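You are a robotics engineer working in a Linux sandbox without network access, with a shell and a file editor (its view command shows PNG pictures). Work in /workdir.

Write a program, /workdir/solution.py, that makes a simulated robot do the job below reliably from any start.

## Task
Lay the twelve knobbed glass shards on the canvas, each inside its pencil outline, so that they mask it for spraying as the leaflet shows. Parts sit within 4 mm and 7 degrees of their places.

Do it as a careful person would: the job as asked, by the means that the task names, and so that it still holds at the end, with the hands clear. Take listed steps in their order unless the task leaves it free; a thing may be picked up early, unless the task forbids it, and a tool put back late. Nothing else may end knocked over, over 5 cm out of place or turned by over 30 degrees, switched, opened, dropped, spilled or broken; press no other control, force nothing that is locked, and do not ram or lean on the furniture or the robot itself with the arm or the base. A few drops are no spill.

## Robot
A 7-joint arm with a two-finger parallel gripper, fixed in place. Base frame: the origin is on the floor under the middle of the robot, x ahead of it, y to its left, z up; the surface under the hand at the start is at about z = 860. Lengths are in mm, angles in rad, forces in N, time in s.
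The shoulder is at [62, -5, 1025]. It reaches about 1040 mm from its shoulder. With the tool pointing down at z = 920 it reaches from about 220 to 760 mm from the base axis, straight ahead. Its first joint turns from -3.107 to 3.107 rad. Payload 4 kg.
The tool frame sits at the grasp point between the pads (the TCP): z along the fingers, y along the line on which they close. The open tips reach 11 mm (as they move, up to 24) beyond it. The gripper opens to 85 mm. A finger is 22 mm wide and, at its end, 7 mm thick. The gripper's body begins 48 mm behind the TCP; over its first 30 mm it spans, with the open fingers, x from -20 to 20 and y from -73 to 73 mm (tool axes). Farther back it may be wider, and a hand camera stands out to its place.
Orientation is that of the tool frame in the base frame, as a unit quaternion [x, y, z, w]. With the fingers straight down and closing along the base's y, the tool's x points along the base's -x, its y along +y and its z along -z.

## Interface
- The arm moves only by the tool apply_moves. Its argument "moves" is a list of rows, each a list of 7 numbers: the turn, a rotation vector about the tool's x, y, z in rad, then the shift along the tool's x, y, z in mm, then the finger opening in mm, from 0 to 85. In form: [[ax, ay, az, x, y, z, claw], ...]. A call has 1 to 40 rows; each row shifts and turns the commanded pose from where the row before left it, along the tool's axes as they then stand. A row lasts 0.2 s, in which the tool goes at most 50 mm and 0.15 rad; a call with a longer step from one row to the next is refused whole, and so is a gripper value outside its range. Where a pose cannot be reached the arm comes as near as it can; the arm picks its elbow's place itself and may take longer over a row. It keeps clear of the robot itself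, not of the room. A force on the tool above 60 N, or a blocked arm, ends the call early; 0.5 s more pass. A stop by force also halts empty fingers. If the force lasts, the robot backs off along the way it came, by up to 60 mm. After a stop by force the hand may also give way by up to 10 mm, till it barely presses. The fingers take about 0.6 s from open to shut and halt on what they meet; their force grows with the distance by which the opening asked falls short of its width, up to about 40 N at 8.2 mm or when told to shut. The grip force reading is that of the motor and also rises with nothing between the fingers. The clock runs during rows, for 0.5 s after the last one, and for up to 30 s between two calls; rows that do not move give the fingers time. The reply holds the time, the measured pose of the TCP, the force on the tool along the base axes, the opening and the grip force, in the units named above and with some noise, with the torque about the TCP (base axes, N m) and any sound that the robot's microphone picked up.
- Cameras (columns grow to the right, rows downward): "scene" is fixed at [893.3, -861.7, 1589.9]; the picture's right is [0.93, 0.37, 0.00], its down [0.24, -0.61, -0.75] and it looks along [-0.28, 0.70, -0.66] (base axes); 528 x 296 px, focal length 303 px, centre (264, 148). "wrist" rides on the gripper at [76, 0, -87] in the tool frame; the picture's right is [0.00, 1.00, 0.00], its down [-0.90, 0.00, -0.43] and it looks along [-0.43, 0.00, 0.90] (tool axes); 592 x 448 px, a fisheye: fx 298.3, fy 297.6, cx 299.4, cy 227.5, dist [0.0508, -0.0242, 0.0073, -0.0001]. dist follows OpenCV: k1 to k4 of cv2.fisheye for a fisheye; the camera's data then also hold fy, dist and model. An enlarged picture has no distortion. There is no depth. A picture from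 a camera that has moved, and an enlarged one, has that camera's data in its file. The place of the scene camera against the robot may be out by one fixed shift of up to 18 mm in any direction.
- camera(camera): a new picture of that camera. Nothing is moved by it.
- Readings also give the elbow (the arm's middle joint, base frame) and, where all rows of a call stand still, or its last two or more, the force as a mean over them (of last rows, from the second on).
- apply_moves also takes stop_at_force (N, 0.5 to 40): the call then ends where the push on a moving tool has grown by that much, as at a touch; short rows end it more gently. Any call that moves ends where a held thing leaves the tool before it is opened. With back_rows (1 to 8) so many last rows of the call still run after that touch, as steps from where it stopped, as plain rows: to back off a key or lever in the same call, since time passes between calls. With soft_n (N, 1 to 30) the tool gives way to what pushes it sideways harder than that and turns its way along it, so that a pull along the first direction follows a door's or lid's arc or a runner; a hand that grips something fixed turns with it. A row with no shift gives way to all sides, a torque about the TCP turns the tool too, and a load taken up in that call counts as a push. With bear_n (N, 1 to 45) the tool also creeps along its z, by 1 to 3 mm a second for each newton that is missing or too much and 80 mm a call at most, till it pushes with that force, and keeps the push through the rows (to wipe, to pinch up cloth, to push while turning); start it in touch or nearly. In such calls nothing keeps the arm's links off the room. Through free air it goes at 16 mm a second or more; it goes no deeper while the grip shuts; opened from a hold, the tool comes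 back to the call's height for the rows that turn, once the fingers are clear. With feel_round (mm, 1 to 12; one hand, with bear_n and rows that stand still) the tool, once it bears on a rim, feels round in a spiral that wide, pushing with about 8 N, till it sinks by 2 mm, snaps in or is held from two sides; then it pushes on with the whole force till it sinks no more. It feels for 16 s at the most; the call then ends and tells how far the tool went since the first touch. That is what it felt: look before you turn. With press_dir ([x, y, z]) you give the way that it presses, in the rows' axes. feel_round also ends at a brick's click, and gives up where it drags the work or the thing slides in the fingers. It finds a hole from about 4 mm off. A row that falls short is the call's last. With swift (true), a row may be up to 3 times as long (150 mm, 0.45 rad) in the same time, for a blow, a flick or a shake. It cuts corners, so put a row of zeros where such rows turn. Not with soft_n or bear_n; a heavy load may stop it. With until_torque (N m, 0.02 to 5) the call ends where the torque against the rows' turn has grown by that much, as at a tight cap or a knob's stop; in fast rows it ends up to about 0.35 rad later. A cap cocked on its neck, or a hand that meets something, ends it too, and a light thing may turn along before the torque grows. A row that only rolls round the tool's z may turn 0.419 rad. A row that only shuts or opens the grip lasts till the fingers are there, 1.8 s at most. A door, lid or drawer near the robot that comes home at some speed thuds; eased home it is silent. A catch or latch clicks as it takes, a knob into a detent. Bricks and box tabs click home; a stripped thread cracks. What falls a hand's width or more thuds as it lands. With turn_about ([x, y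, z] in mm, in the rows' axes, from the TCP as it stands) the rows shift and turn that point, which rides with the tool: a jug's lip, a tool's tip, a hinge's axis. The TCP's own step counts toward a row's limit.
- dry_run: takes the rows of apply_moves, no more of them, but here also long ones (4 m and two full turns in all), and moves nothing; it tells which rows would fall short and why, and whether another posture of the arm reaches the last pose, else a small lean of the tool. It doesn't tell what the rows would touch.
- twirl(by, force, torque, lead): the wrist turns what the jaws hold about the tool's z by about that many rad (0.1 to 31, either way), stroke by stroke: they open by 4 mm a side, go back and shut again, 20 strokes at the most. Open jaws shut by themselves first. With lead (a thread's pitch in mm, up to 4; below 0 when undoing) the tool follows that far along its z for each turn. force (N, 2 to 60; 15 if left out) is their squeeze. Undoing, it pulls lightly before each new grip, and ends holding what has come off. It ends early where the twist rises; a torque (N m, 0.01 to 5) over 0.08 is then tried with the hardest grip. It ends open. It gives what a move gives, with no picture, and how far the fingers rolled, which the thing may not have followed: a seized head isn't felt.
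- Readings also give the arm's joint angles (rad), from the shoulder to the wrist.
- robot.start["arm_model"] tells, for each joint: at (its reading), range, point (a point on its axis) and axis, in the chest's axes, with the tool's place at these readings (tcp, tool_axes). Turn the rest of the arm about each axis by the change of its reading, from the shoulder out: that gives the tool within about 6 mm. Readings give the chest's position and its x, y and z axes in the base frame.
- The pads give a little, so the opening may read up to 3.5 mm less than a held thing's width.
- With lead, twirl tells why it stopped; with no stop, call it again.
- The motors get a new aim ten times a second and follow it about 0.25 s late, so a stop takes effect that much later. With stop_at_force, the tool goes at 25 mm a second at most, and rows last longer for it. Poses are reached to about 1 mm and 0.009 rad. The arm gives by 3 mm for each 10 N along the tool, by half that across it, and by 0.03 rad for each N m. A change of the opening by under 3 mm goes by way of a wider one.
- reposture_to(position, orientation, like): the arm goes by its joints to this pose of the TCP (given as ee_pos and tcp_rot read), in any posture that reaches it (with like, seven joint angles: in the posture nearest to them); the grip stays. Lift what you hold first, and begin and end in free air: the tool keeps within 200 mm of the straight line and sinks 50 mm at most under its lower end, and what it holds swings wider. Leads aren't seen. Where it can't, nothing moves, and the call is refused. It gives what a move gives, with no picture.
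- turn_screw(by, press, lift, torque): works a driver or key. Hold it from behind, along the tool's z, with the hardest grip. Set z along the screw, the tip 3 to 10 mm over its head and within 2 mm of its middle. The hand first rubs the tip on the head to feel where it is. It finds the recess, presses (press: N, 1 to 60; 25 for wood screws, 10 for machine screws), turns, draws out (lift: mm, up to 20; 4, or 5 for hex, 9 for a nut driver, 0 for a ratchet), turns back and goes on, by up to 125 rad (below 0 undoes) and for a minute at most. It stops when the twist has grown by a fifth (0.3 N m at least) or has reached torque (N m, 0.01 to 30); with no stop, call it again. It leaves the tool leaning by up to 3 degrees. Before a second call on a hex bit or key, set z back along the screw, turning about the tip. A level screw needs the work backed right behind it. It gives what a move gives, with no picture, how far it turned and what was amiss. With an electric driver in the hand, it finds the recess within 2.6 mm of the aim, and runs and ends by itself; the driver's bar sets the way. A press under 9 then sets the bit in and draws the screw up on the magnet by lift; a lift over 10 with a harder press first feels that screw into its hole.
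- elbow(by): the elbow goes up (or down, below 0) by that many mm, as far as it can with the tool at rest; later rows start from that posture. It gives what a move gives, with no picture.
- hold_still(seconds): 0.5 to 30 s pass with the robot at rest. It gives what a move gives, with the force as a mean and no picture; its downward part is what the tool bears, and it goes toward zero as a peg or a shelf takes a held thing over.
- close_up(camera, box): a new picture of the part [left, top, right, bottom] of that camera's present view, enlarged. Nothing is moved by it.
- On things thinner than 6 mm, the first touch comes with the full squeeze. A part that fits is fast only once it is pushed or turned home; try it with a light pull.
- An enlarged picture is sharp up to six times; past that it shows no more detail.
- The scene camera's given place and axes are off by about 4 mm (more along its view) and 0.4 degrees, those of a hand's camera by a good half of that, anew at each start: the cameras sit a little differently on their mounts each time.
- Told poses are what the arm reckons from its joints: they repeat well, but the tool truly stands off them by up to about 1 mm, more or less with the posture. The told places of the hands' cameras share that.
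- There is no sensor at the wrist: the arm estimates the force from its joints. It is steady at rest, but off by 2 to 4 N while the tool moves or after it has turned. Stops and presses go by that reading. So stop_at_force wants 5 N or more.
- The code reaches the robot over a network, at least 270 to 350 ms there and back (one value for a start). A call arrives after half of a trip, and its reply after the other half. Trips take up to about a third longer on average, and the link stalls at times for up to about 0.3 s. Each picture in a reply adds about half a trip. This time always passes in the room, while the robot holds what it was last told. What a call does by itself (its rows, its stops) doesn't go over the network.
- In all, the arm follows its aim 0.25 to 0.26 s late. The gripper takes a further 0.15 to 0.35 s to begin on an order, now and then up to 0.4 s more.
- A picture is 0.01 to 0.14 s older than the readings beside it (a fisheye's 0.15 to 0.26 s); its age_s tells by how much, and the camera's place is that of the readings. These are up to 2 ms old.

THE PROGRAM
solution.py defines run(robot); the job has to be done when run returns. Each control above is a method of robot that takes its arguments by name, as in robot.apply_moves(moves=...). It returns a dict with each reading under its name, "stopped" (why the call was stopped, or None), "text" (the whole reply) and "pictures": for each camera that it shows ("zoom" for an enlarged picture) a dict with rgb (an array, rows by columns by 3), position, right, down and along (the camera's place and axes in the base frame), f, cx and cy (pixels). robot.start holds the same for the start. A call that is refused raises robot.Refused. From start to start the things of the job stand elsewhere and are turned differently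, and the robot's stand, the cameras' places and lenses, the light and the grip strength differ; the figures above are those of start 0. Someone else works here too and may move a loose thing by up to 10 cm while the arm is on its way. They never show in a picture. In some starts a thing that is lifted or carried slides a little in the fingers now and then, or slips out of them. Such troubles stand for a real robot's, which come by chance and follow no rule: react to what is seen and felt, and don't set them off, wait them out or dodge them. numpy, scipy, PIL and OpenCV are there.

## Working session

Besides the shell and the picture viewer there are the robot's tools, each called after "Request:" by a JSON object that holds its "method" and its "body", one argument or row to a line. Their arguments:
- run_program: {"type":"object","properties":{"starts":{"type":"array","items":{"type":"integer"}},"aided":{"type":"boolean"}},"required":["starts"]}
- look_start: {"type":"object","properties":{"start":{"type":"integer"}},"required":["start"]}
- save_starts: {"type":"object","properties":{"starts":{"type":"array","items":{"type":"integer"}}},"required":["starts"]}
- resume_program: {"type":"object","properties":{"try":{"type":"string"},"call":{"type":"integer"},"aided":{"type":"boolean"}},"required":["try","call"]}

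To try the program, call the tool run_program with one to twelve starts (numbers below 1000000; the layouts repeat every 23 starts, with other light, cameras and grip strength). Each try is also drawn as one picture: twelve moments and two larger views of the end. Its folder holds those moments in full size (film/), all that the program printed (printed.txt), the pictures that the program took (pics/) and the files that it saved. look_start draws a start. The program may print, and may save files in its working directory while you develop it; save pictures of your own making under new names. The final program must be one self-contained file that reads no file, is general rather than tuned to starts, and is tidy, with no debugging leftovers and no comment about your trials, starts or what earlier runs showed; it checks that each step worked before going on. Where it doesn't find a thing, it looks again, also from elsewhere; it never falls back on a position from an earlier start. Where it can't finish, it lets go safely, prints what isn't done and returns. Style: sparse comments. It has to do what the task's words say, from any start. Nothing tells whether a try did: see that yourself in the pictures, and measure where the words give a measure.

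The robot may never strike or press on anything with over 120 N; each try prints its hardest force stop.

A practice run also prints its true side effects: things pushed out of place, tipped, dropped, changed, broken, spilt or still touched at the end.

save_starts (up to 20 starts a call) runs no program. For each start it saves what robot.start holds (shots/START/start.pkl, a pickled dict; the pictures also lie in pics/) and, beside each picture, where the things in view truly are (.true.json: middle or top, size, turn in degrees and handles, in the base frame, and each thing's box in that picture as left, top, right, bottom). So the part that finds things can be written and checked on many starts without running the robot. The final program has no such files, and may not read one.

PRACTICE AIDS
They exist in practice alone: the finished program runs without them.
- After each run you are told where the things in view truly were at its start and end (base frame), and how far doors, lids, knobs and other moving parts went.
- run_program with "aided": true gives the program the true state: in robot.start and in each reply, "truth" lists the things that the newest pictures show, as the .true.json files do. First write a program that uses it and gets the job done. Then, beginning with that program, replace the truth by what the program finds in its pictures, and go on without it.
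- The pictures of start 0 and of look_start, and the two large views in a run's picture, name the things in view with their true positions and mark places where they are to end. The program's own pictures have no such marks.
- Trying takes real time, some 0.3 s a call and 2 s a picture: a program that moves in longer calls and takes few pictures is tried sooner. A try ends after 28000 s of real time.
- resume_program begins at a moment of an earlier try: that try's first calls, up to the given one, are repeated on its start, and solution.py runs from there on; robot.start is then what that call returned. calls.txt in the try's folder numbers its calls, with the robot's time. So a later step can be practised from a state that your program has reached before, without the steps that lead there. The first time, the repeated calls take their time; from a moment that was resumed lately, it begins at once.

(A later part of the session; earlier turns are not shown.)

Request:
{"method": "run_program", "body": {
  "starts": [322012,345013,368014,391015,414016,437017,460018,483019,506020,529021,552022,575005]
}}

```text
start 322012: the program ran to its end; ended at 608 s after 331 calls; force stops 0; side effects: none; picture: runs/020_start322012/film.png
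truly, at the start (base frame, mm): knobbed shard middle [565.0, -370.0, 878.0], turned 175.0 degrees; knobbed shard middle [576.0, -523.0, 878.0], turned 58.0 degrees; knobbed shard middle [707.0, -365.0, 876.0], turned -119.0 degrees; knobbed shard middle [476.0, -515.0, 878.0], turned 127.0 degrees; knobbed shard middle [693.0, -472.0, 877.0], turned -8.0 degrees; knobbed shard middle [364.0, -484.0, 872.0], turned -147.0 degrees; knobbed shard middle [643.0, 255.0, 878.0], turned 149.0 degrees; knobbed shard middle [355.0, 163.0, 872.0], turned 177.0 degrees; knobbed shard middle [597.0, 121.0, 878.0], turned -134.0 degrees; knobbed shard middle [525.0, 255.0, 878.0], turned 48.0 degrees; knobbed shard middle [468.0, 68.0, 878.0], turned 165.0 degrees; knobbed shard middle [464.0, 249.0, 878.0], turned 111.0 degrees; shard mask leaflet middle [330.0, -130.0, 993.0], turned 90.0 degrees; penciled canvas middle [565.0, -130.0, 877.0], turned 90.0 degrees
truly, at the end (base frame, mm): knobbed shard middle [609.0, -190.0, 904.0], turned 90.0 degrees; knobbed shard middle [603.0, -47.0, 904.0], turned 90.0 degrees; knobbed shard middle [590.0, -217.0, 904.0], turned 90.0 degrees; knobbed shard middle [629.0, -77.0, 904.0], turned 90.0 degrees; knobbed shard middle [579.0, -99.0, 904.0], turned 90.0 degrees; knobbed shard middle [572.0, -171.0, 904.0], turned 90.0 degrees; knobbed shard middle [516.0, -53.0, 904.0], turned 90.0 degrees; knobbed shard middle [510.0, -204.0, 904.0], turned 89.0 degrees; knobbed shard middle [518.0, -124.0, 904.0], turned 89.0 degrees; knobbed shard middle [537.0, -101.0, 904.0], turned 91.0 degrees; knobbed shard middle [535.0, -172.0, 904.0], turned 89.0 degrees; knobbed shard middle [592.0, -111.0, 904.0], turned 90.0 degrees; penciled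 canvas middle [565.0, -130.0, 877.0], turned 90.0 degrees; shard mask leaflet middle [330.0, -130.0, 993.0], turned 90.0 degrees; shard board middle [560.0, 175.0, 863.0], turned 90.0 degrees; shard board middle [560.0, -435.0, 863.0], turned 90.0 degrees
truly, parts that move: spray nozzle slides from 0 (shut) to 3 (open) mm: -0 at the start, -0 to -0 on the way, -0 at the end
Trying again: the shard is not where it was.
All twelve shards lie inside their outlines.

start 345013: the program ran to its end; ended at 599 s after 311 calls; force stops 0; side effects: none; picture: runs/020_start345013/film.png
truly, at the start (base frame, mm): knobbed shard middle [494.0, -359.0, 878.0], turned -81.0 degrees; knobbed shard middle [576.0, -523.0, 878.0], turned 58.0 degrees; knobbed shard middle [734.0, -415.0, 874.0], turned 64.0 degrees; knobbed shard middle [476.0, -515.0, 878.0], turned 127.0 degrees; knobbed shard middle [357.0, -411.0, 872.0], turned 18.0 degrees; knobbed shard middle [733.0, -263.0, 872.0], turned 59.0 degrees; knobbed shard middle [699.0, 259.0, 876.0], turned 150.0 degrees; knobbed shard middle [371.0, 146.0, 872.0], turned -25.0 degrees; knobbed shard middle [584.0, 92.0, 878.0], turned 68.0 degrees; knobbed shard middle [524.0, 281.0, 878.0], turned 132.0 degrees; knobbed shard middle [697.0, 59.0, 876.0], turned -16.0 degrees; knobbed shard middle [685.0, 152.0, 878.0], turned 102.0 degrees; shard mask leaflet middle [330.0, -130.0, 993.0], turned 90.0 degrees; penciled canvas middle [565.0, -130.0, 877.0], turned 90.0 degrees
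truly, at the end (base frame, mm): knobbed shard middle [608.0, -190.0, 904.0], turned 90.0 degrees; knobbed shard middle [603.0, -48.0, 904.0], turned 89.0 degrees; knobbed shard middle [589.0, -217.0, 904.0], turned 90.0 degrees; knobbed shard middle [630.0, -79.0, 904.0], turned 89.0 degrees; knobbed shard middle [580.0, -99.0, 904.0], turned 90.0 degrees; knobbed shard middle [570.0, -170.0, 904.0], turned 89.0 degrees; knobbed shard middle [517.0, -53.0, 904.0], turned 90.0 degrees; knobbed shard middle [509.0, -203.0, 904.0], turned 90.0 degrees; knobbed shard middle [519.0, -122.0, 904.0], turned 90.0 degrees; knobbed shard middle [537.0, -101.0, 904.0], turned 89.0 degrees; knobbed shard middle [534.0, -173.0, 904.0], turned 90.0 degrees; knobbed shard middle [591.0, -112.0, 904.0], turned 88.0 degrees; penciled canvas middle [565.0, -130.0, 877.0], turned 90.0 degrees; shard mask leaflet middle [330.0, -130.0, 993.0], turned 90.0 degrees; shard board middle [560.0, 175.0, 863.0], turned 90.0 degrees; shard board middle [560.0, -435.0, 863.0], turned 90.0 degrees
truly, parts that move: spray nozzle slides from 0 (shut) to 3 (open) mm: -0 at the start, -0 to -0 on the way, -0 at the end
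All twelve shards lie inside their outlines.

start 368014: the program ran to its end; ended at 585 s after 323 calls; force stops 0; side effects: none; picture: runs/020_start368014/film.png
truly, at the start (base frame, mm): knobbed shard middle [542.0, -386.0, 878.0], turned 31.0 degrees; knobbed shard middle [587.0, -521.0, 878.0], turned 56.0 degrees; knobbed shard middle [672.0, -354.0, 878.0], turned 43.0 degrees; knobbed shard middle [488.0, -509.0, 878.0], turned 124.0 degrees; knobbed shard middle [669.0, -471.0, 878.0], turned 132.0 degrees; knobbed shard middle [732.0, -179.0, 872.0], turned 84.0 degrees; knobbed shard middle [680.0, 243.0, 878.0], turned 48.0 degrees; knobbed shard middle [744.0, 49.0, 872.0], turned -11.0 degrees; knobbed shard middle [584.0, 92.0, 878.0], turned 68.0 degrees; knobbed shard middle [454.0, 168.0, 878.0], turned -161.0 degrees; knobbed shard middle [468.0, 68.0, 878.0], turned 165.0 degrees; knobbed shard middle [500.0, 283.0, 878.0], turned -106.0 degrees; shard mask leaflet middle [330.0, -130.0, 993.0], turned 90.0 degrees; penciled canvas middle [565.0, -130.0, 877.0], turned 90.0 degrees; shard board middle [576.0, -433.0, 863.0], turned 87.0 degrees
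truly, at the end (base frame, mm): knobbed shard middle [609.0, -191.0, 904.0], turned 90.0 degrees; knobbed shard middle [602.0, -49.0, 904.0], turned 90.0 degrees; knobbed shard middle [589.0, -218.0, 904.0], turned 91.0 degrees; knobbed shard middle [629.0, -79.0, 904.0], turned 90.0 degrees; knobbed shard middle [578.0, -99.0, 904.0], turned 90.0 degrees; knobbed shard middle [571.0, -171.0, 904.0], turned 90.0 degrees; knobbed shard middle [516.0, -55.0, 904.0], turned 90.0 degrees; knobbed shard middle [510.0, -205.0, 904.0], turned 90.0 degrees; knobbed shard middle [518.0, -123.0, 904.0], turned 90.0 degrees; knobbed shard middle [536.0, -103.0, 904.0], turned 89.0 degrees; knobbed shard middle [535.0, -172.0, 904.0], turned 89.0 degrees; knobbed shard middle [591.0, -112.0, 904.0], turned 89.0 degrees; penciled canvas middle [565.0, -130.0, 877.0], turned 90.0 degrees; shard mask leaflet middle [330.0, -130.0, 993.0], turned 90.0 degrees; shard board middle [560.0, 175.0, 863.0], turned 90.0 degrees; shard board middle [576.0, -433.0, 863.0], turned 87.0 degrees
truly, parts that move: spray nozzle slides from 0 (shut) to 3 (open) mm: -0 at the start, -0 to -0 on the way, -0 at the end
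Trying again: the shard is not where it was.
All twelve shards lie inside their outlines.

start 391015: the program ran to its end; ended at 734 s after 368 calls; force stops 0; side effects: none; picture: runs/020_start391015/film.png
truly, at the start (base frame, mm): knobbed shard middle [524.0, -389.0, 878.0], turned 34.0 degrees; knobbed shard middle [576.0, -523.0, 878.0], turned 58.0 degrees; knobbed shard middle [684.0, -323.0, 878.0], turned 84.0 degrees; knobbed shard middle [476.0, -515.0, 878.0], turned 127.0 degrees; knobbed shard middle [656.0, -469.0, 878.0], turned 135.0 degrees; knobbed shard middle [371.0, -404.0, 872.0], turned 131.0 degrees; knobbed shard middle [667.0, 231.0, 878.0], turned 139.0 degrees; knobbed shard middle [487.0, 162.0, 878.0], turned 167.0 degrees; knobbed shard middle [584.0, 92.0, 878.0], turned 68.0 degrees; knobbed shard middle [496.0, 328.0, 876.0], turned 68.0 degrees; knobbed shard middle [330.0, 206.0, 872.0], turned 60.0 degrees; knobbed shard middle [694.0, 92.0, 877.0], turned -126.0 degrees; shard mask leaflet middle [330.0, -130.0, 993.0], turned 90.0 degrees; penciled canvas middle [565.0, -130.0, 877.0], turned 90.0 degrees; shard board middle [560.0, -435.0, 863.0], turned 90.0 degrees
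truly, at the end (base frame, mm): knobbed shard middle [609.0, -190.0, 904.0], turned 90.0 degrees; knobbed shard middle [603.0, -48.0, 904.0], turned 90.0 degrees; knobbed shard middle [589.0, -217.0, 904.0], turned 90.0 degrees; knobbed shard middle [630.0, -78.0, 904.0], turned 89.0 degrees; knobbed shard middle [579.0, -99.0, 904.0], turned 90.0 degrees; knobbed shard middle [571.0, -171.0, 904.0], turned 89.0 degrees; knobbed shard middle [516.0, -53.0, 904.0], turned 90.0 degrees; knobbed shard middle [511.0, -205.0, 904.0], turned 90.0 degrees; knobbed shard middle [519.0, -122.0, 904.0], turned 90.0 degrees; knobbed shard middle [537.0, -101.0, 904.0], turned 89.0 degrees; knobbed shard middle [535.0, -170.0, 904.0], turned 90.0 degrees; knobbed shard middle [591.0, -111.0, 904.0], turned 90.0 degrees; penciled canvas middle [565.0, -130.0, 877.0], turned 90.0 degrees; shard mask leaflet middle [330.0, -130.0, 993.0], turned 90.0 degrees; shard board middle [560.0, 175.0, 863.0], turned 90.0 degrees; shard board middle [560.0, -435.0, 863.0], turned 90.0 degrees
truly, parts that move: spray nozzle slides from 0 (shut) to 3 (open) mm: -0 at the start, -0 to -0 on the way, -0 at the end
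All twelve shards lie inside their outlines.

start 414016: the program ran to its end; ended at 539 s after 293 calls; force stops 0; side effects: none; picture: runs/020_start414016/film.png
truly, at the start (base frame, mm): knobbed shard middle [524.0, -389.0, 878.0], turned 34.0 degrees; knobbed shard middle [576.0, -523.0, 878.0], turned 58.0 degrees; knobbed shard middle [740.0, -361.0, 874.0], turned 69.0 degrees; knobbed shard middle [476.0, -515.0, 878.0], turned 127.0 degrees; knobbed shard middle [730.0, -243.0, 872.0], turned -78.0 degrees; knobbed shard middle [480.0, -338.0, 878.0], turned 38.0 degrees; knobbed shard middle [686.0, 251.0, 878.0], turned 46.0 degrees; knobbed shard middle [701.0, 97.0, 876.0], turned -13.0 degrees; knobbed shard middle [584.0, 92.0, 878.0], turned 68.0 degrees; knobbed shard middle [477.0, 158.0, 878.0], turned -9.0 degrees; knobbed shard middle [468.0, 68.0, 878.0], turned 165.0 degrees; knobbed shard middle [548.0, 289.0, 878.0], turned 27.0 degrees; shard mask leaflet middle [330.0, -130.0, 993.0], turned 90.0 degrees; penciled canvas middle [565.0, -130.0, 877.0], turned 90.0 degrees; shard board middle [560.0, -435.0, 863.0], turned 90.0 degrees
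truly, at the end (base frame, mm): knobbed shard middle [609.0, -189.0, 904.0], turned 89.0 degrees; knobbed shard middle [603.0, -48.0, 904.0], turned 90.0 degrees; knobbed shard middle [590.0, -217.0, 904.0], turned 90.0 degrees; knobbed shard middle [630.0, -78.0, 904.0], turned 90.0 degrees; knobbed shard middle [578.0, -99.0, 904.0], turned 90.0 degrees; knobbed shard middle [572.0, -170.0, 904.0], turned 91.0 degrees; knobbed shard middle [516.0, -54.0, 904.0], turned 90.0 degrees; knobbed shard middle [511.0, -204.0, 904.0], turned 91.0 degrees; knobbed shard middle [518.0, -122.0, 904.0], turned 90.0 degrees; knobbed shard middle [536.0, -101.0, 904.0], turned 90.0 degrees; knobbed shard middle [535.0, -172.0, 904.0], turned 89.0 degrees; knobbed shard middle [592.0, -111.0, 904.0], turned 90.0 degrees; penciled canvas middle [565.0, -130.0, 877.0], turned 90.0 degrees; shard mask leaflet middle [330.0, -130.0, 993.0], turned 90.0 degrees; shard board middle [560.0, 175.0, 863.0], turned 90.0 degrees; shard board middle [560.0, -435.0, 863.0], turned 90.0 degrees
truly, parts that move: spray nozzle slides from 0 (shut) to 3 (open) mm: -0 at the start, -0 to -0 on the way, -0 at the end
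All twelve shards lie inside their outlines.

start 437017: the program ran to its end; ended at 616 s after 311 calls; force stops 0; side effects: none; picture: runs/020_start437017/film.png
truly, at the start (base frame, mm): knobbed shard middle [524.0, -339.0, 878.0], turned 34.0 degrees; knobbed shard middle [576.0, -473.0, 878.0], turned 58.0 degrees; knobbed shard middle [653.0, -302.0, 878.0], turned 45.0 degrees; knobbed shard middle [476.0, -465.0, 878.0], turned 127.0 degrees; knobbed shard middle [656.0, -419.0, 878.0], turned 135.0 degrees; knobbed shard middle [341.0, -364.0, 872.0], turned 33.0 degrees; knobbed shard middle [690.0, 297.0, 877.0], turned -77.0 degrees; knobbed shard middle [332.0, 275.0, 872.0], turned 107.0 degrees; knobbed shard middle [601.0, 136.0, 878.0], turned 160.0 degrees; knobbed shard middle [540.0, 353.0, 878.0], turned -81.0 degrees; knobbed shard middle [388.0, 178.0, 872.0], turned 13.0 degrees; knobbed shard middle [464.0, 299.0, 878.0], turned 111.0 degrees; shard mask leaflet middle [330.0, -80.0, 993.0], turned 90.0 degrees; penciled canvas middle [565.0, -80.0, 877.0], turned 90.0 degrees; shard board middle [560.0, -385.0, 863.0], turned 90.0 degrees; shard board middle [560.0, 225.0, 863.0], turned 90.0 degrees
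truly, at the end (base frame, mm): knobbed shard middle [610.0, -140.0, 904.0], turned 90.0 degrees; knobbed shard middle [603.0, 2.0, 904.0], turned 90.0 degrees; knobbed shard middle [589.0, -167.0, 904.0], turned 90.0 degrees; knobbed shard middle [630.0, -28.0, 904.0], turned 90.0 degrees; knobbed shard middle [579.0, -49.0, 904.0], turned 90.0 degrees; knobbed shard middle [572.0, -121.0, 904.0], turned 90.0 degrees; knobbed shard middle [517.0, -4.0, 904.0], turned 90.0 degrees; knobbed shard middle [511.0, -154.0, 904.0], turned 90.0 degrees; knobbed shard middle [518.0, -73.0, 904.0], turned 89.0 degrees; knobbed shard middle [536.0, -52.0, 904.0], turned 90.0 degrees; knobbed shard middle [535.0, -121.0, 904.0], turned 90.0 degrees; knobbed shard middle [592.0, -60.0, 904.0], turned 90.0 degrees; penciled canvas middle [565.0, -80.0, 877.0], turned 90.0 degrees; shard mask leaflet middle [330.0, -80.0, 993.0], turned 90.0 degrees; shard board middle [560.0, 225.0, 863.0], turned 90.0 degrees; shard board middle [560.0, -385.0, 863.0], turned 90.0 degrees
truly, parts that move: spray nozzle slides from 0 (shut) to 3 (open) mm: -0 at the start, -0 to -0 on the way, -0 at the end
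All twelve shards lie inside their outlines.

start 460018: the program ran to its end; ended at 603 s after 298 calls; force stops 0; side effects: none; picture: runs/020_start460018/film.png
truly, at the start (base frame, mm): knobbed shard middle [530.0, -378.0, 878.0], turned -89.0 degrees; knobbed shard middle [576.0, -523.0, 878.0], turned 58.0 degrees; knobbed shard middle [717.0, -354.0, 875.0], turned -13.0 degrees; knobbed shard middle [476.0, -515.0, 878.0], turned 127.0 degrees; knobbed shard middle [736.0, -493.0, 872.0], turned 68.0 degrees; knobbed shard middle [383.0, -479.0, 872.0], turned -81.0 degrees; knobbed shard middle [658.0, 225.0, 878.0], turned 128.0 degrees; knobbed shard middle [466.0, 171.0, 878.0], turned -105.0 degrees; knobbed shard middle [584.0, 92.0, 878.0], turned 68.0 degrees; knobbed shard middle [537.0, 309.0, 878.0], turned -63.0 degrees; knobbed shard middle [355.0, 191.0, 872.0], turned -115.0 degrees; knobbed shard middle [441.0, 268.0, 878.0], turned 19.0 degrees; shard mask leaflet middle [330.0, -130.0, 993.0], turned 90.0 degrees; shard board middle [560.0, -435.0, 863.0], turned 90.0 degrees; penciled canvas middle [565.0, -130.0, 877.0], turned 90.0 degrees
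truly, at the end (base frame, mm): knobbed shard middle [608.0, -189.0, 904.0], turned 90.0 degrees; knobbed shard middle [602.0, -48.0, 904.0], turned 90.0 degrees; knobbed shard middle [590.0, -217.0, 904.0], turned 90.0 degrees; knobbed shard middle [630.0, -78.0, 904.0], turned 89.0 degrees; knobbed shard middle [579.0, -98.0, 904.0], turned 91.0 degrees; knobbed shard middle [571.0, -171.0, 904.0], turned 90.0 degrees; knobbed shard middle [515.0, -54.0, 904.0], turned 89.0 degrees; knobbed shard middle [511.0, -204.0, 904.0], turned 90.0 degrees; knobbed shard middle [519.0, -122.0, 904.0], turned 90.0 degrees; knobbed shard middle [535.0, -102.0, 904.0], turned 90.0 degrees; knobbed shard middle [535.0, -170.0, 904.0], turned 90.0 degrees; knobbed shard middle [591.0, -111.0, 904.0], turned 91.0 degrees; penciled canvas middle [565.0, -130.0, 877.0], turned 90.0 degrees; shard mask leaflet middle [330.0, -130.0, 993.0], turned 90.0 degrees; shard board middle [560.0, 175.0, 863.0], turned 90.0 degrees; shard board middle [560.0, -435.0, 863.0], turned 90.0 degrees
truly, parts that move: spray nozzle slides from 0 (shut) to 3 (open) mm: -0 at the start, -0 to -0 on the way, -0 at the end
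All twelve shards lie inside their outlines.

start 483019: the program ran to its end; ended at 636 s after 342 calls; force stops 0; side effects: none; picture: runs/020_start483019/film.png
truly, at the start (base frame, mm): knobbed shard middle [524.0, -389.0, 878.0], turned 34.0 degrees; knobbed shard middle [576.0, -523.0, 878.0], turned 58.0 degrees; knobbed shard middle [710.0, -347.0, 876.0], turned 66.0 degrees; knobbed shard middle [476.0, -515.0, 878.0], turned 127.0 degrees; knobbed shard middle [698.0, -476.0, 876.0], turned -11.0 degrees; knobbed shard middle [351.0, -422.0, 872.0], turned -86.0 degrees; knobbed shard middle [636.0, 248.0, 878.0], turned -97.0 degrees; knobbed shard middle [487.0, 162.0, 878.0], turned 167.0 degrees; knobbed shard middle [605.0, 92.0, 878.0], turned -179.0 degrees; knobbed shard middle [525.0, 255.0, 878.0], turned 48.0 degrees; knobbed shard middle [736.0, 29.0, 872.0], turned 115.0 degrees; knobbed shard middle [464.0, 249.0, 878.0], turned 111.0 degrees; shard mask leaflet middle [330.0, -130.0, 993.0], turned 90.0 degrees; penciled canvas middle [565.0, -130.0, 877.0], turned 90.0 degrees; shard board middle [560.0, -435.0, 863.0], turned 90.0 degrees
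truly, at the end (base frame, mm): knobbed shard middle [609.0, -191.0, 904.0], turned 90.0 degrees; knobbed shard middle [603.0, -48.0, 904.0], turned 90.0 degrees; knobbed shard middle [587.0, -216.0, 904.0], turned 90.0 degrees; knobbed shard middle [629.0, -78.0, 904.0], turned 90.0 degrees; knobbed shard middle [578.0, -99.0, 904.0], turned 90.0 degrees; knobbed shard middle [571.0, -169.0, 904.0], turned 90.0 degrees; knobbed shard middle [516.0, -54.0, 904.0], turned 91.0 degrees; knobbed shard middle [510.0, -204.0, 904.0], turned 90.0 degrees; knobbed shard middle [518.0, -123.0, 904.0], turned 90.0 degrees; knobbed shard middle [536.0, -101.0, 904.0], turned 90.0 degrees; knobbed shard middle [534.0, -171.0, 904.0], turned 90.0 degrees; knobbed shard middle [591.0, -111.0, 904.0], turned 90.0 degrees; penciled canvas middle [565.0, -130.0, 877.0], turned 90.0 degrees; shard mask leaflet middle [330.0, -130.0, 993.0], turned 90.0 degrees; shard board middle [560.0, 175.0, 863.0], turned 90.0 degrees; shard board middle [560.0, -435.0, 863.0], turned 90.0 degrees
truly, parts that move: spray nozzle slides from 0 (shut) to 3 (open) mm: -0 at the start, -0 to -0 on the way, -0 at the end
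All twelve shards lie inside their outlines.

start 506020: the program ran to its end; ended at 533 s after 288 calls; force stops 0; side effects: none; picture: runs/020_start506020/film.png
truly, at the start (base frame, mm): knobbed shard middle [533.0, -388.0, 878.0], turned 34.0 degrees; knobbed shard middle [585.0, -521.0, 878.0], turned 59.0 degrees; knobbed shard middle [715.0, -338.0, 876.0], turned 105.0 degrees; knobbed shard middle [446.0, -532.0, 878.0], turned -156.0 degrees; knobbed shard middle [730.0, -224.0, 872.0], turned -120.0 degrees; knobbed shard middle [384.0, -445.0, 872.0], turned 89.0 degrees; knobbed shard middle [660.0, 235.0, 878.0], turned -162.0 degrees; knobbed shard middle [487.0, 162.0, 878.0], turned 167.0 degrees; knobbed shard middle [340.0, 230.0, 872.0], turned -81.0 degrees; knobbed shard middle [525.0, 255.0, 878.0], turned 48.0 degrees; knobbed shard middle [591.0, 133.0, 878.0], turned 109.0 degrees; knobbed shard middle [464.0, 249.0, 878.0], turned 111.0 degrees; shard mask leaflet middle [330.0, -130.0, 993.0], turned 90.0 degrees; shard board middle [560.0, 175.0, 863.0], turned 90.0 degrees
truly, at the end (base frame, mm): knobbed shard middle [609.0, -190.0, 904.0], turned 90.0 degrees; knobbed shard middle [602.0, -49.0, 904.0], turned 89.0 degrees; knobbed shard middle [589.0, -217.0, 904.0], turned 90.0 degrees; knobbed shard middle [629.0, -79.0, 904.0], turned 91.0 degrees; knobbed shard middle [579.0, -99.0, 904.0], turned 90.0 degrees; knobbed shard middle [572.0, -172.0, 904.0], turned 90.0 degrees; knobbed shard middle [516.0, -55.0, 904.0], turned 91.0 degrees; knobbed shard middle [511.0, -204.0, 904.0], turned 90.0 degrees; knobbed shard middle [518.0, -123.0, 904.0], turned 90.0 degrees; knobbed shard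 middle [536.0, -102.0, 904.0], turned 91.0 degrees; knobbed shard middle [535.0, -171.0, 904.0], turned 90.0 degrees; knobbed shard middle [591.0, -112.0, 904.0], turned 90.0 degrees; penciled canvas middle [565.0, -130.0, 877.0], turned 90.0 degrees; shard mask leaflet middle [330.0, -130.0, 993.0], turned 90.0 degrees; shard board middle [560.0, 175.0, 863.0], turned 90.0 degrees; shard board middle [569.0, -433.0, 863.0], turned 90.0 degrees
truly, parts that move: spray nozzle slides from 0 (shut) to 3 (open) mm: -0 at the start, -0 to -0 on the way, -0 at the end
All twelve shards lie inside their outlines.

start 529021: the program ran to its end; ended at 598 s after 306 calls; force stops 0; side effects: none; picture: runs/020_start529021/film.png
truly, at the start (base frame, mm): knobbed shard middle [524.0, -389.0, 878.0], turned 34.0 degrees; knobbed shard middle [576.0, -523.0, 878.0], turned 58.0 degrees; knobbed shard middle [700.0, -401.0, 876.0], turned 72.0 degrees; knobbed shard middle [476.0, -515.0, 878.0], turned 127.0 degrees; knobbed shard middle [731.0, -499.0, 872.0], turned -20.0 degrees; knobbed shard middle [480.0, -338.0, 878.0], turned 38.0 degrees; knobbed shard middle [696.0, 237.0, 877.0], turned -122.0 degrees; knobbed shard middle [452.0, 156.0, 878.0], turned -18.0 degrees; knobbed shard middle [709.0, 95.0, 877.0], turned -57.0 degrees; knobbed shard middle [525.0, 255.0, 878.0], turned 48.0 degrees; knobbed shard middle [532.0, 72.0, 878.0], turned 172.0 degrees; knobbed shard middle [434.0, 314.0, 878.0], turned 1.0 degrees; spray nozzle middle [653.0, 378.0, 1008.0], slid to -0.0 (shut 0.0, open 3.0); shard board middle [560.0, 175.0, 863.0], turned 90.0 degrees; spray can cap middle [480.0, 585.0, 1034.0], turned 75.0 degrees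; webbing spray can middle [653.0, 378.0, 929.0], turned 127.0 degrees
truly, at the end (base frame, mm): knobbed shard middle [609.0, -189.0, 904.0], turned 90.0 degrees; knobbed shard middle [603.0, -48.0, 904.0], turned 90.0 degrees; knobbed shard middle [589.0, -217.0, 904.0], turned 91.0 degrees; knobbed shard middle [629.0, -78.0, 904.0], turned 91.0 degrees; knobbed shard middle [578.0, -99.0, 904.0], turned 91.0 degrees; knobbed shard middle [573.0, -171.0, 904.0], turned 90.0 degrees; knobbed shard middle [516.0, -54.0, 904.0], turned 89.0 degrees; knobbed shard middle [510.0, -204.0, 904.0], turned 90.0 degrees; knobbed shard middle [518.0, -123.0, 904.0], turned 90.0 degrees; knobbed shard middle [536.0, -102.0, 904.0], turned 91.0 degrees; knobbed shard middle [536.0, -171.0, 904.0], turned 90.0 degrees; knobbed shard middle [591.0, -109.0, 904.0], turned 90.0 degrees; penciled canvas middle [565.0, -130.0, 877.0], turned 90.0 degrees; shard mask leaflet middle [330.0, -130.0, 993.0], turned 90.0 degrees; shard board middle [560.0, 175.0, 863.0], turned 90.0 degrees; shard board middle [560.0, -435.0, 863.0], turned 90.0 degrees
truly, parts that move: spray nozzle slides from 0 (shut) to 3 (open) mm: -0 at the start, -0 to -0 on the way, -0 at the end
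All twelve shards lie inside their outlines.

start 552022: the program ran to its end; ended at 597 s after 312 calls; force stops 0; side effects: none; picture: runs/020_start552022/film.png
truly, at the start (base frame, mm): knobbed shard middle [524.0, -389.0, 878.0], turned 34.0 degrees; knobbed shard middle [576.0, -523.0, 878.0], turned 58.0 degrees; knobbed shard middle [653.0, -352.0, 878.0], turned 45.0 degrees; knobbed shard middle [476.0, -515.0, 878.0], turned 127.0 degrees; knobbed shard middle [695.0, -472.0, 876.0], turned 111.0 degrees; knobbed shard middle [480.0, -338.0, 878.0], turned 38.0 degrees; knobbed shard middle [685.0, 248.0, 878.0], turned -178.0 degrees; knobbed shard middle [487.0, 162.0, 878.0], turned 167.0 degrees; knobbed shard middle [721.0, 91.0, 872.0], turned -107.0 degrees; knobbed shard middle [553.0, 297.0, 878.0], turned 165.0 degrees; knobbed shard middle [345.0, 202.0, 872.0], turned 110.0 degrees; knobbed shard middle [467.0, 314.0, 878.0], turned 153.0 degrees; shard mask leaflet middle [330.0, -130.0, 993.0], turned 90.0 degrees; penciled canvas middle [565.0, -130.0, 877.0], turned 90.0 degrees; shard board middle [560.0, -435.0, 863.0], turned 90.0 degrees
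truly, at the end (base frame, mm): knobbed shard middle [609.0, -190.0, 904.0], turned 90.0 degrees; knobbed shard middle [603.0, -49.0, 904.0], turned 90.0 degrees; knobbed shard middle [590.0, -217.0, 904.0], turned 90.0 degrees; knobbed shard middle [629.0, -78.0, 904.0], turned 90.0 degrees; knobbed shard middle [578.0, -98.0, 904.0], turned 91.0 degrees; knobbed shard middle [572.0, -170.0, 904.0], turned 90.0 degrees; knobbed shard middle [516.0, -53.0, 904.0], turned 90.0 degrees; knobbed shard middle [511.0, -205.0, 904.0], turned 90.0 degrees; knobbed shard middle [519.0, -122.0, 904.0], turned 90.0 degrees; knobbed shard middle [537.0, -101.0, 904.0], turned 90.0 degrees; knobbed shard middle [536.0, -171.0, 904.0], turned 90.0 degrees; knobbed shard middle [592.0, -112.0, 904.0], turned 89.0 degrees; penciled canvas middle [565.0, -130.0, 877.0], turned 90.0 degrees; shard mask leaflet middle [330.0, -130.0, 993.0], turned 90.0 degrees; shard board middle [560.0, 175.0, 863.0], turned 90.0 degrees; shard board middle [560.0, -435.0, 863.0], turned 90.0 degrees
truly, parts that move: spray nozzle slides from 0 (shut) to 3 (open) mm: -0 at the start, -0 to -0 on the way, -0 at the end
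All twelve shards lie inside their outlines.

start 575005: the program ran to its end; ended at 585 s after 330 calls; force stops 0; side effects: none; picture: runs/020_start575005/film.png
truly, at the start (base frame, mm): knobbed shard middle [524.0, -389.0, 878.0], turned 34.0 degrees; knobbed shard middle [576.0, -523.0, 878.0], turned 58.0 degrees; knobbed shard middle [653.0, -352.0, 878.0], turned 45.0 degrees; knobbed shard middle [476.0, -515.0, 878.0], turned 127.0 degrees; knobbed shard middle [743.0, -497.0, 872.0], turned 101.0 degrees; knobbed shard middle [480.0, -338.0, 878.0], turned 38.0 degrees; knobbed shard middle [687.0, 218.0, 878.0], turned -108.0 degrees; knobbed shard middle [487.0, 162.0, 878.0], turned 167.0 degrees; knobbed shard middle [584.0, 92.0, 878.0], turned 68.0 degrees; knobbed shard middle [554.0, 264.0, 878.0], turned 11.0 degrees; knobbed shard middle [468.0, 68.0, 878.0], turned 165.0 degrees; knobbed shard middle [464.0, 249.0, 878.0], turned 111.0 degrees; shard mask leaflet middle [330.0, -130.0, 993.0], turned 90.0 degrees
truly, at the end (base frame, mm): knobbed shard middle [609.0, -191.0, 904.0], turned 90.0 degrees; knobbed shard middle [603.0, -49.0, 904.0], turned 89.0 degrees; knobbed shard middle [591.0, -218.0, 904.0], turned 90.0 degrees; knobbed shard middle [629.0, -78.0, 904.0], turned 90.0 degrees; knobbed shard middle [579.0, -100.0, 904.0], turned 90.0 degrees; knobbed shard middle [572.0, -171.0, 904.0], turned 89.0 degrees; knobbed shard middle [517.0, -53.0, 904.0], turned 90.0 degrees; knobbed shard middle [511.0, -206.0, 904.0], turned 89.0 degrees; knobbed shard middle [519.0, -123.0, 904.0], turned 90.0 degrees; knobbed shard middle [537.0, -101.0, 904.0], turned 90.0 degrees; knobbed shard middle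 [534.0, -171.0, 904.0], turned 90.0 degrees; knobbed shard middle [592.0, -112.0, 904.0], turned 91.0 degrees; penciled canvas middle [565.0, -130.0, 877.0], turned 90.0 degrees; shard mask leaflet middle [330.0, -130.0, 993.0], turned 90.0 degrees; shard board middle [560.0, 175.0, 863.0], turned 90.0 degrees; shard board middle [560.0, -435.0, 863.0], turned 90.0 degrees
truly, parts that move: spray nozzle slides from 0 (shut) to 3 (open) mm: -0 at the start, -0 to -0 on the way, -0 at the end
All twelve shards lie inside their outlines.
```

```bash
cd /workdir && cat t20.py; ls runs/020_start483019 | head; ls runs/020_start483019/pics | wc -l; grep -c . runs/020_start483019/calls.txt; sed -n 1,5p runs/020_start483019/calls.txt; python3 t20.py runs/020_start483019 -130
```

```text
from off import *
import json
d=sys.argv[1]; y0=float(sys.argv[2])
files=sorted(glob.glob(d+'/pics/*.png'))[2:]
def pic(f):
    j=json.load(open(f[:-3]+'json')); j['rgb']=cv2.imread(f)[...,::-1]; return j
white=np.median([white_of(pic(f)) for f in files[:5]],axis=0); mount=np.eye(4)
views=[View(pic(f),mount,white,85) for f in files[5:11]]
rough=frame((565,y0,892)); seen=[origin(match_lines(v,rough,12)) for v in views]
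slopes = np.vstack([np.hstack([np.eye(3), -view.told[:3, :3]]) for view in views])
step = robust_step(slopes, (seen - origin(rough)).ravel(), 2.0,np.array([0, 0, 0, 0.02, 0.02, 0.02]), np.zeros(6)); mount[:]=frame(step[3:])
canvas,s=fit_canvas(views, frame(step[:3]) @ rough, [1.5] * 8, calibrate=True); print(P(canvas),np.degrees(yaw_of(canvas)),s,origin(mount),turn_of(mount)*1000)
for f,gap in zip(files[-3:],(30,85,85)):
    v=View(pic(f),mount,white,gap); c,s=fit_canvas([v],canvas); print(f,origin(c)-origin(canvas),round(np.degrees(yaw_of(c)),2),round(s,2))
    for k in (11,8,6,10):
        p,s=fit_shard([v],k,canvas@SHAPES[k].home,STEADY)
        if s>.3: print('  ',k,round(s,2),'abs',origin(p)-origin(canvas@SHAPES[k].home),'rel',origin(p)-origin(c@SHAPES[k].home),round(np.degrees(yaw_of(p)),1))
mont(files[-3:],3,'v/a.png',.85)
calls.txt
film
film.png
pics
printed.txt
solution.py
256
342
1 1.3 s apply_moves
2 9.2 s reposture_to
3 14.7 s apply_moves
4 15.0 s camera
5 17.4 s apply_moves
[ 565.3 -129.6  892.4] tilt 0.1 yaw -0.0 -0.04113131086533033 1.0 [-0.9 -1.7 -1.4] [ 0.1 -0.7  1.2]
runs/020_start483019/pics/381_zoom.png [ 0.1 -0.  -0. ] -0.02 1.0
   11 0.73 abs [ 0.5 -0.7  0.1] rel [ 0.4 -0.7  0.1] -0.2
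   8 0.62 abs [ 0.2 -0.9  0. ] rel [ 0.1 -0.9  0. ] -0.6
   6 0.86 abs [-2.5  0.6  0. ] rel [-2.7  0.7  0. ] -0.2
   10 0.74 abs [-0.  -0.7  0. ] rel [-0.1 -0.7  0. ] -0.0
runs/020_start483019/pics/383_zoom.png [ 0.1  0.1 -0. ] -0.05 1.0
   11 0.58 abs [ 0.2 -0.5  0.1] rel [ 0.1 -0.6  0.1] -0.2
   8 0.53 abs [ 0.2 -0.8 -0. ] rel [ 0.1 -0.9 -0. ] -0.3
   6 0.78 abs [-2.5  0.4  0. ] rel [-2.5  0.3  0. ] -0.1
   10 0.78 abs [-0.4 -0.5 -0. ] rel [-0.4 -0.6 -0. ] 0.2
runs/020_start483019/pics/385_zoom.png [ 0.1 -0.4  0. ] -0.07 1.0
   11 0.79 abs [ 0.4 -1.1 -0. ] rel [ 0.3 -0.7 -0. ] -0.2
   8 0.65 abs [-0.4 -0.7  0.1] rel [-0.6 -0.3  0.1] 0.2
   10 0.8 abs [-0.4 -0.4  0. ] rel [-0.6  0.   0. ] 0.2
```

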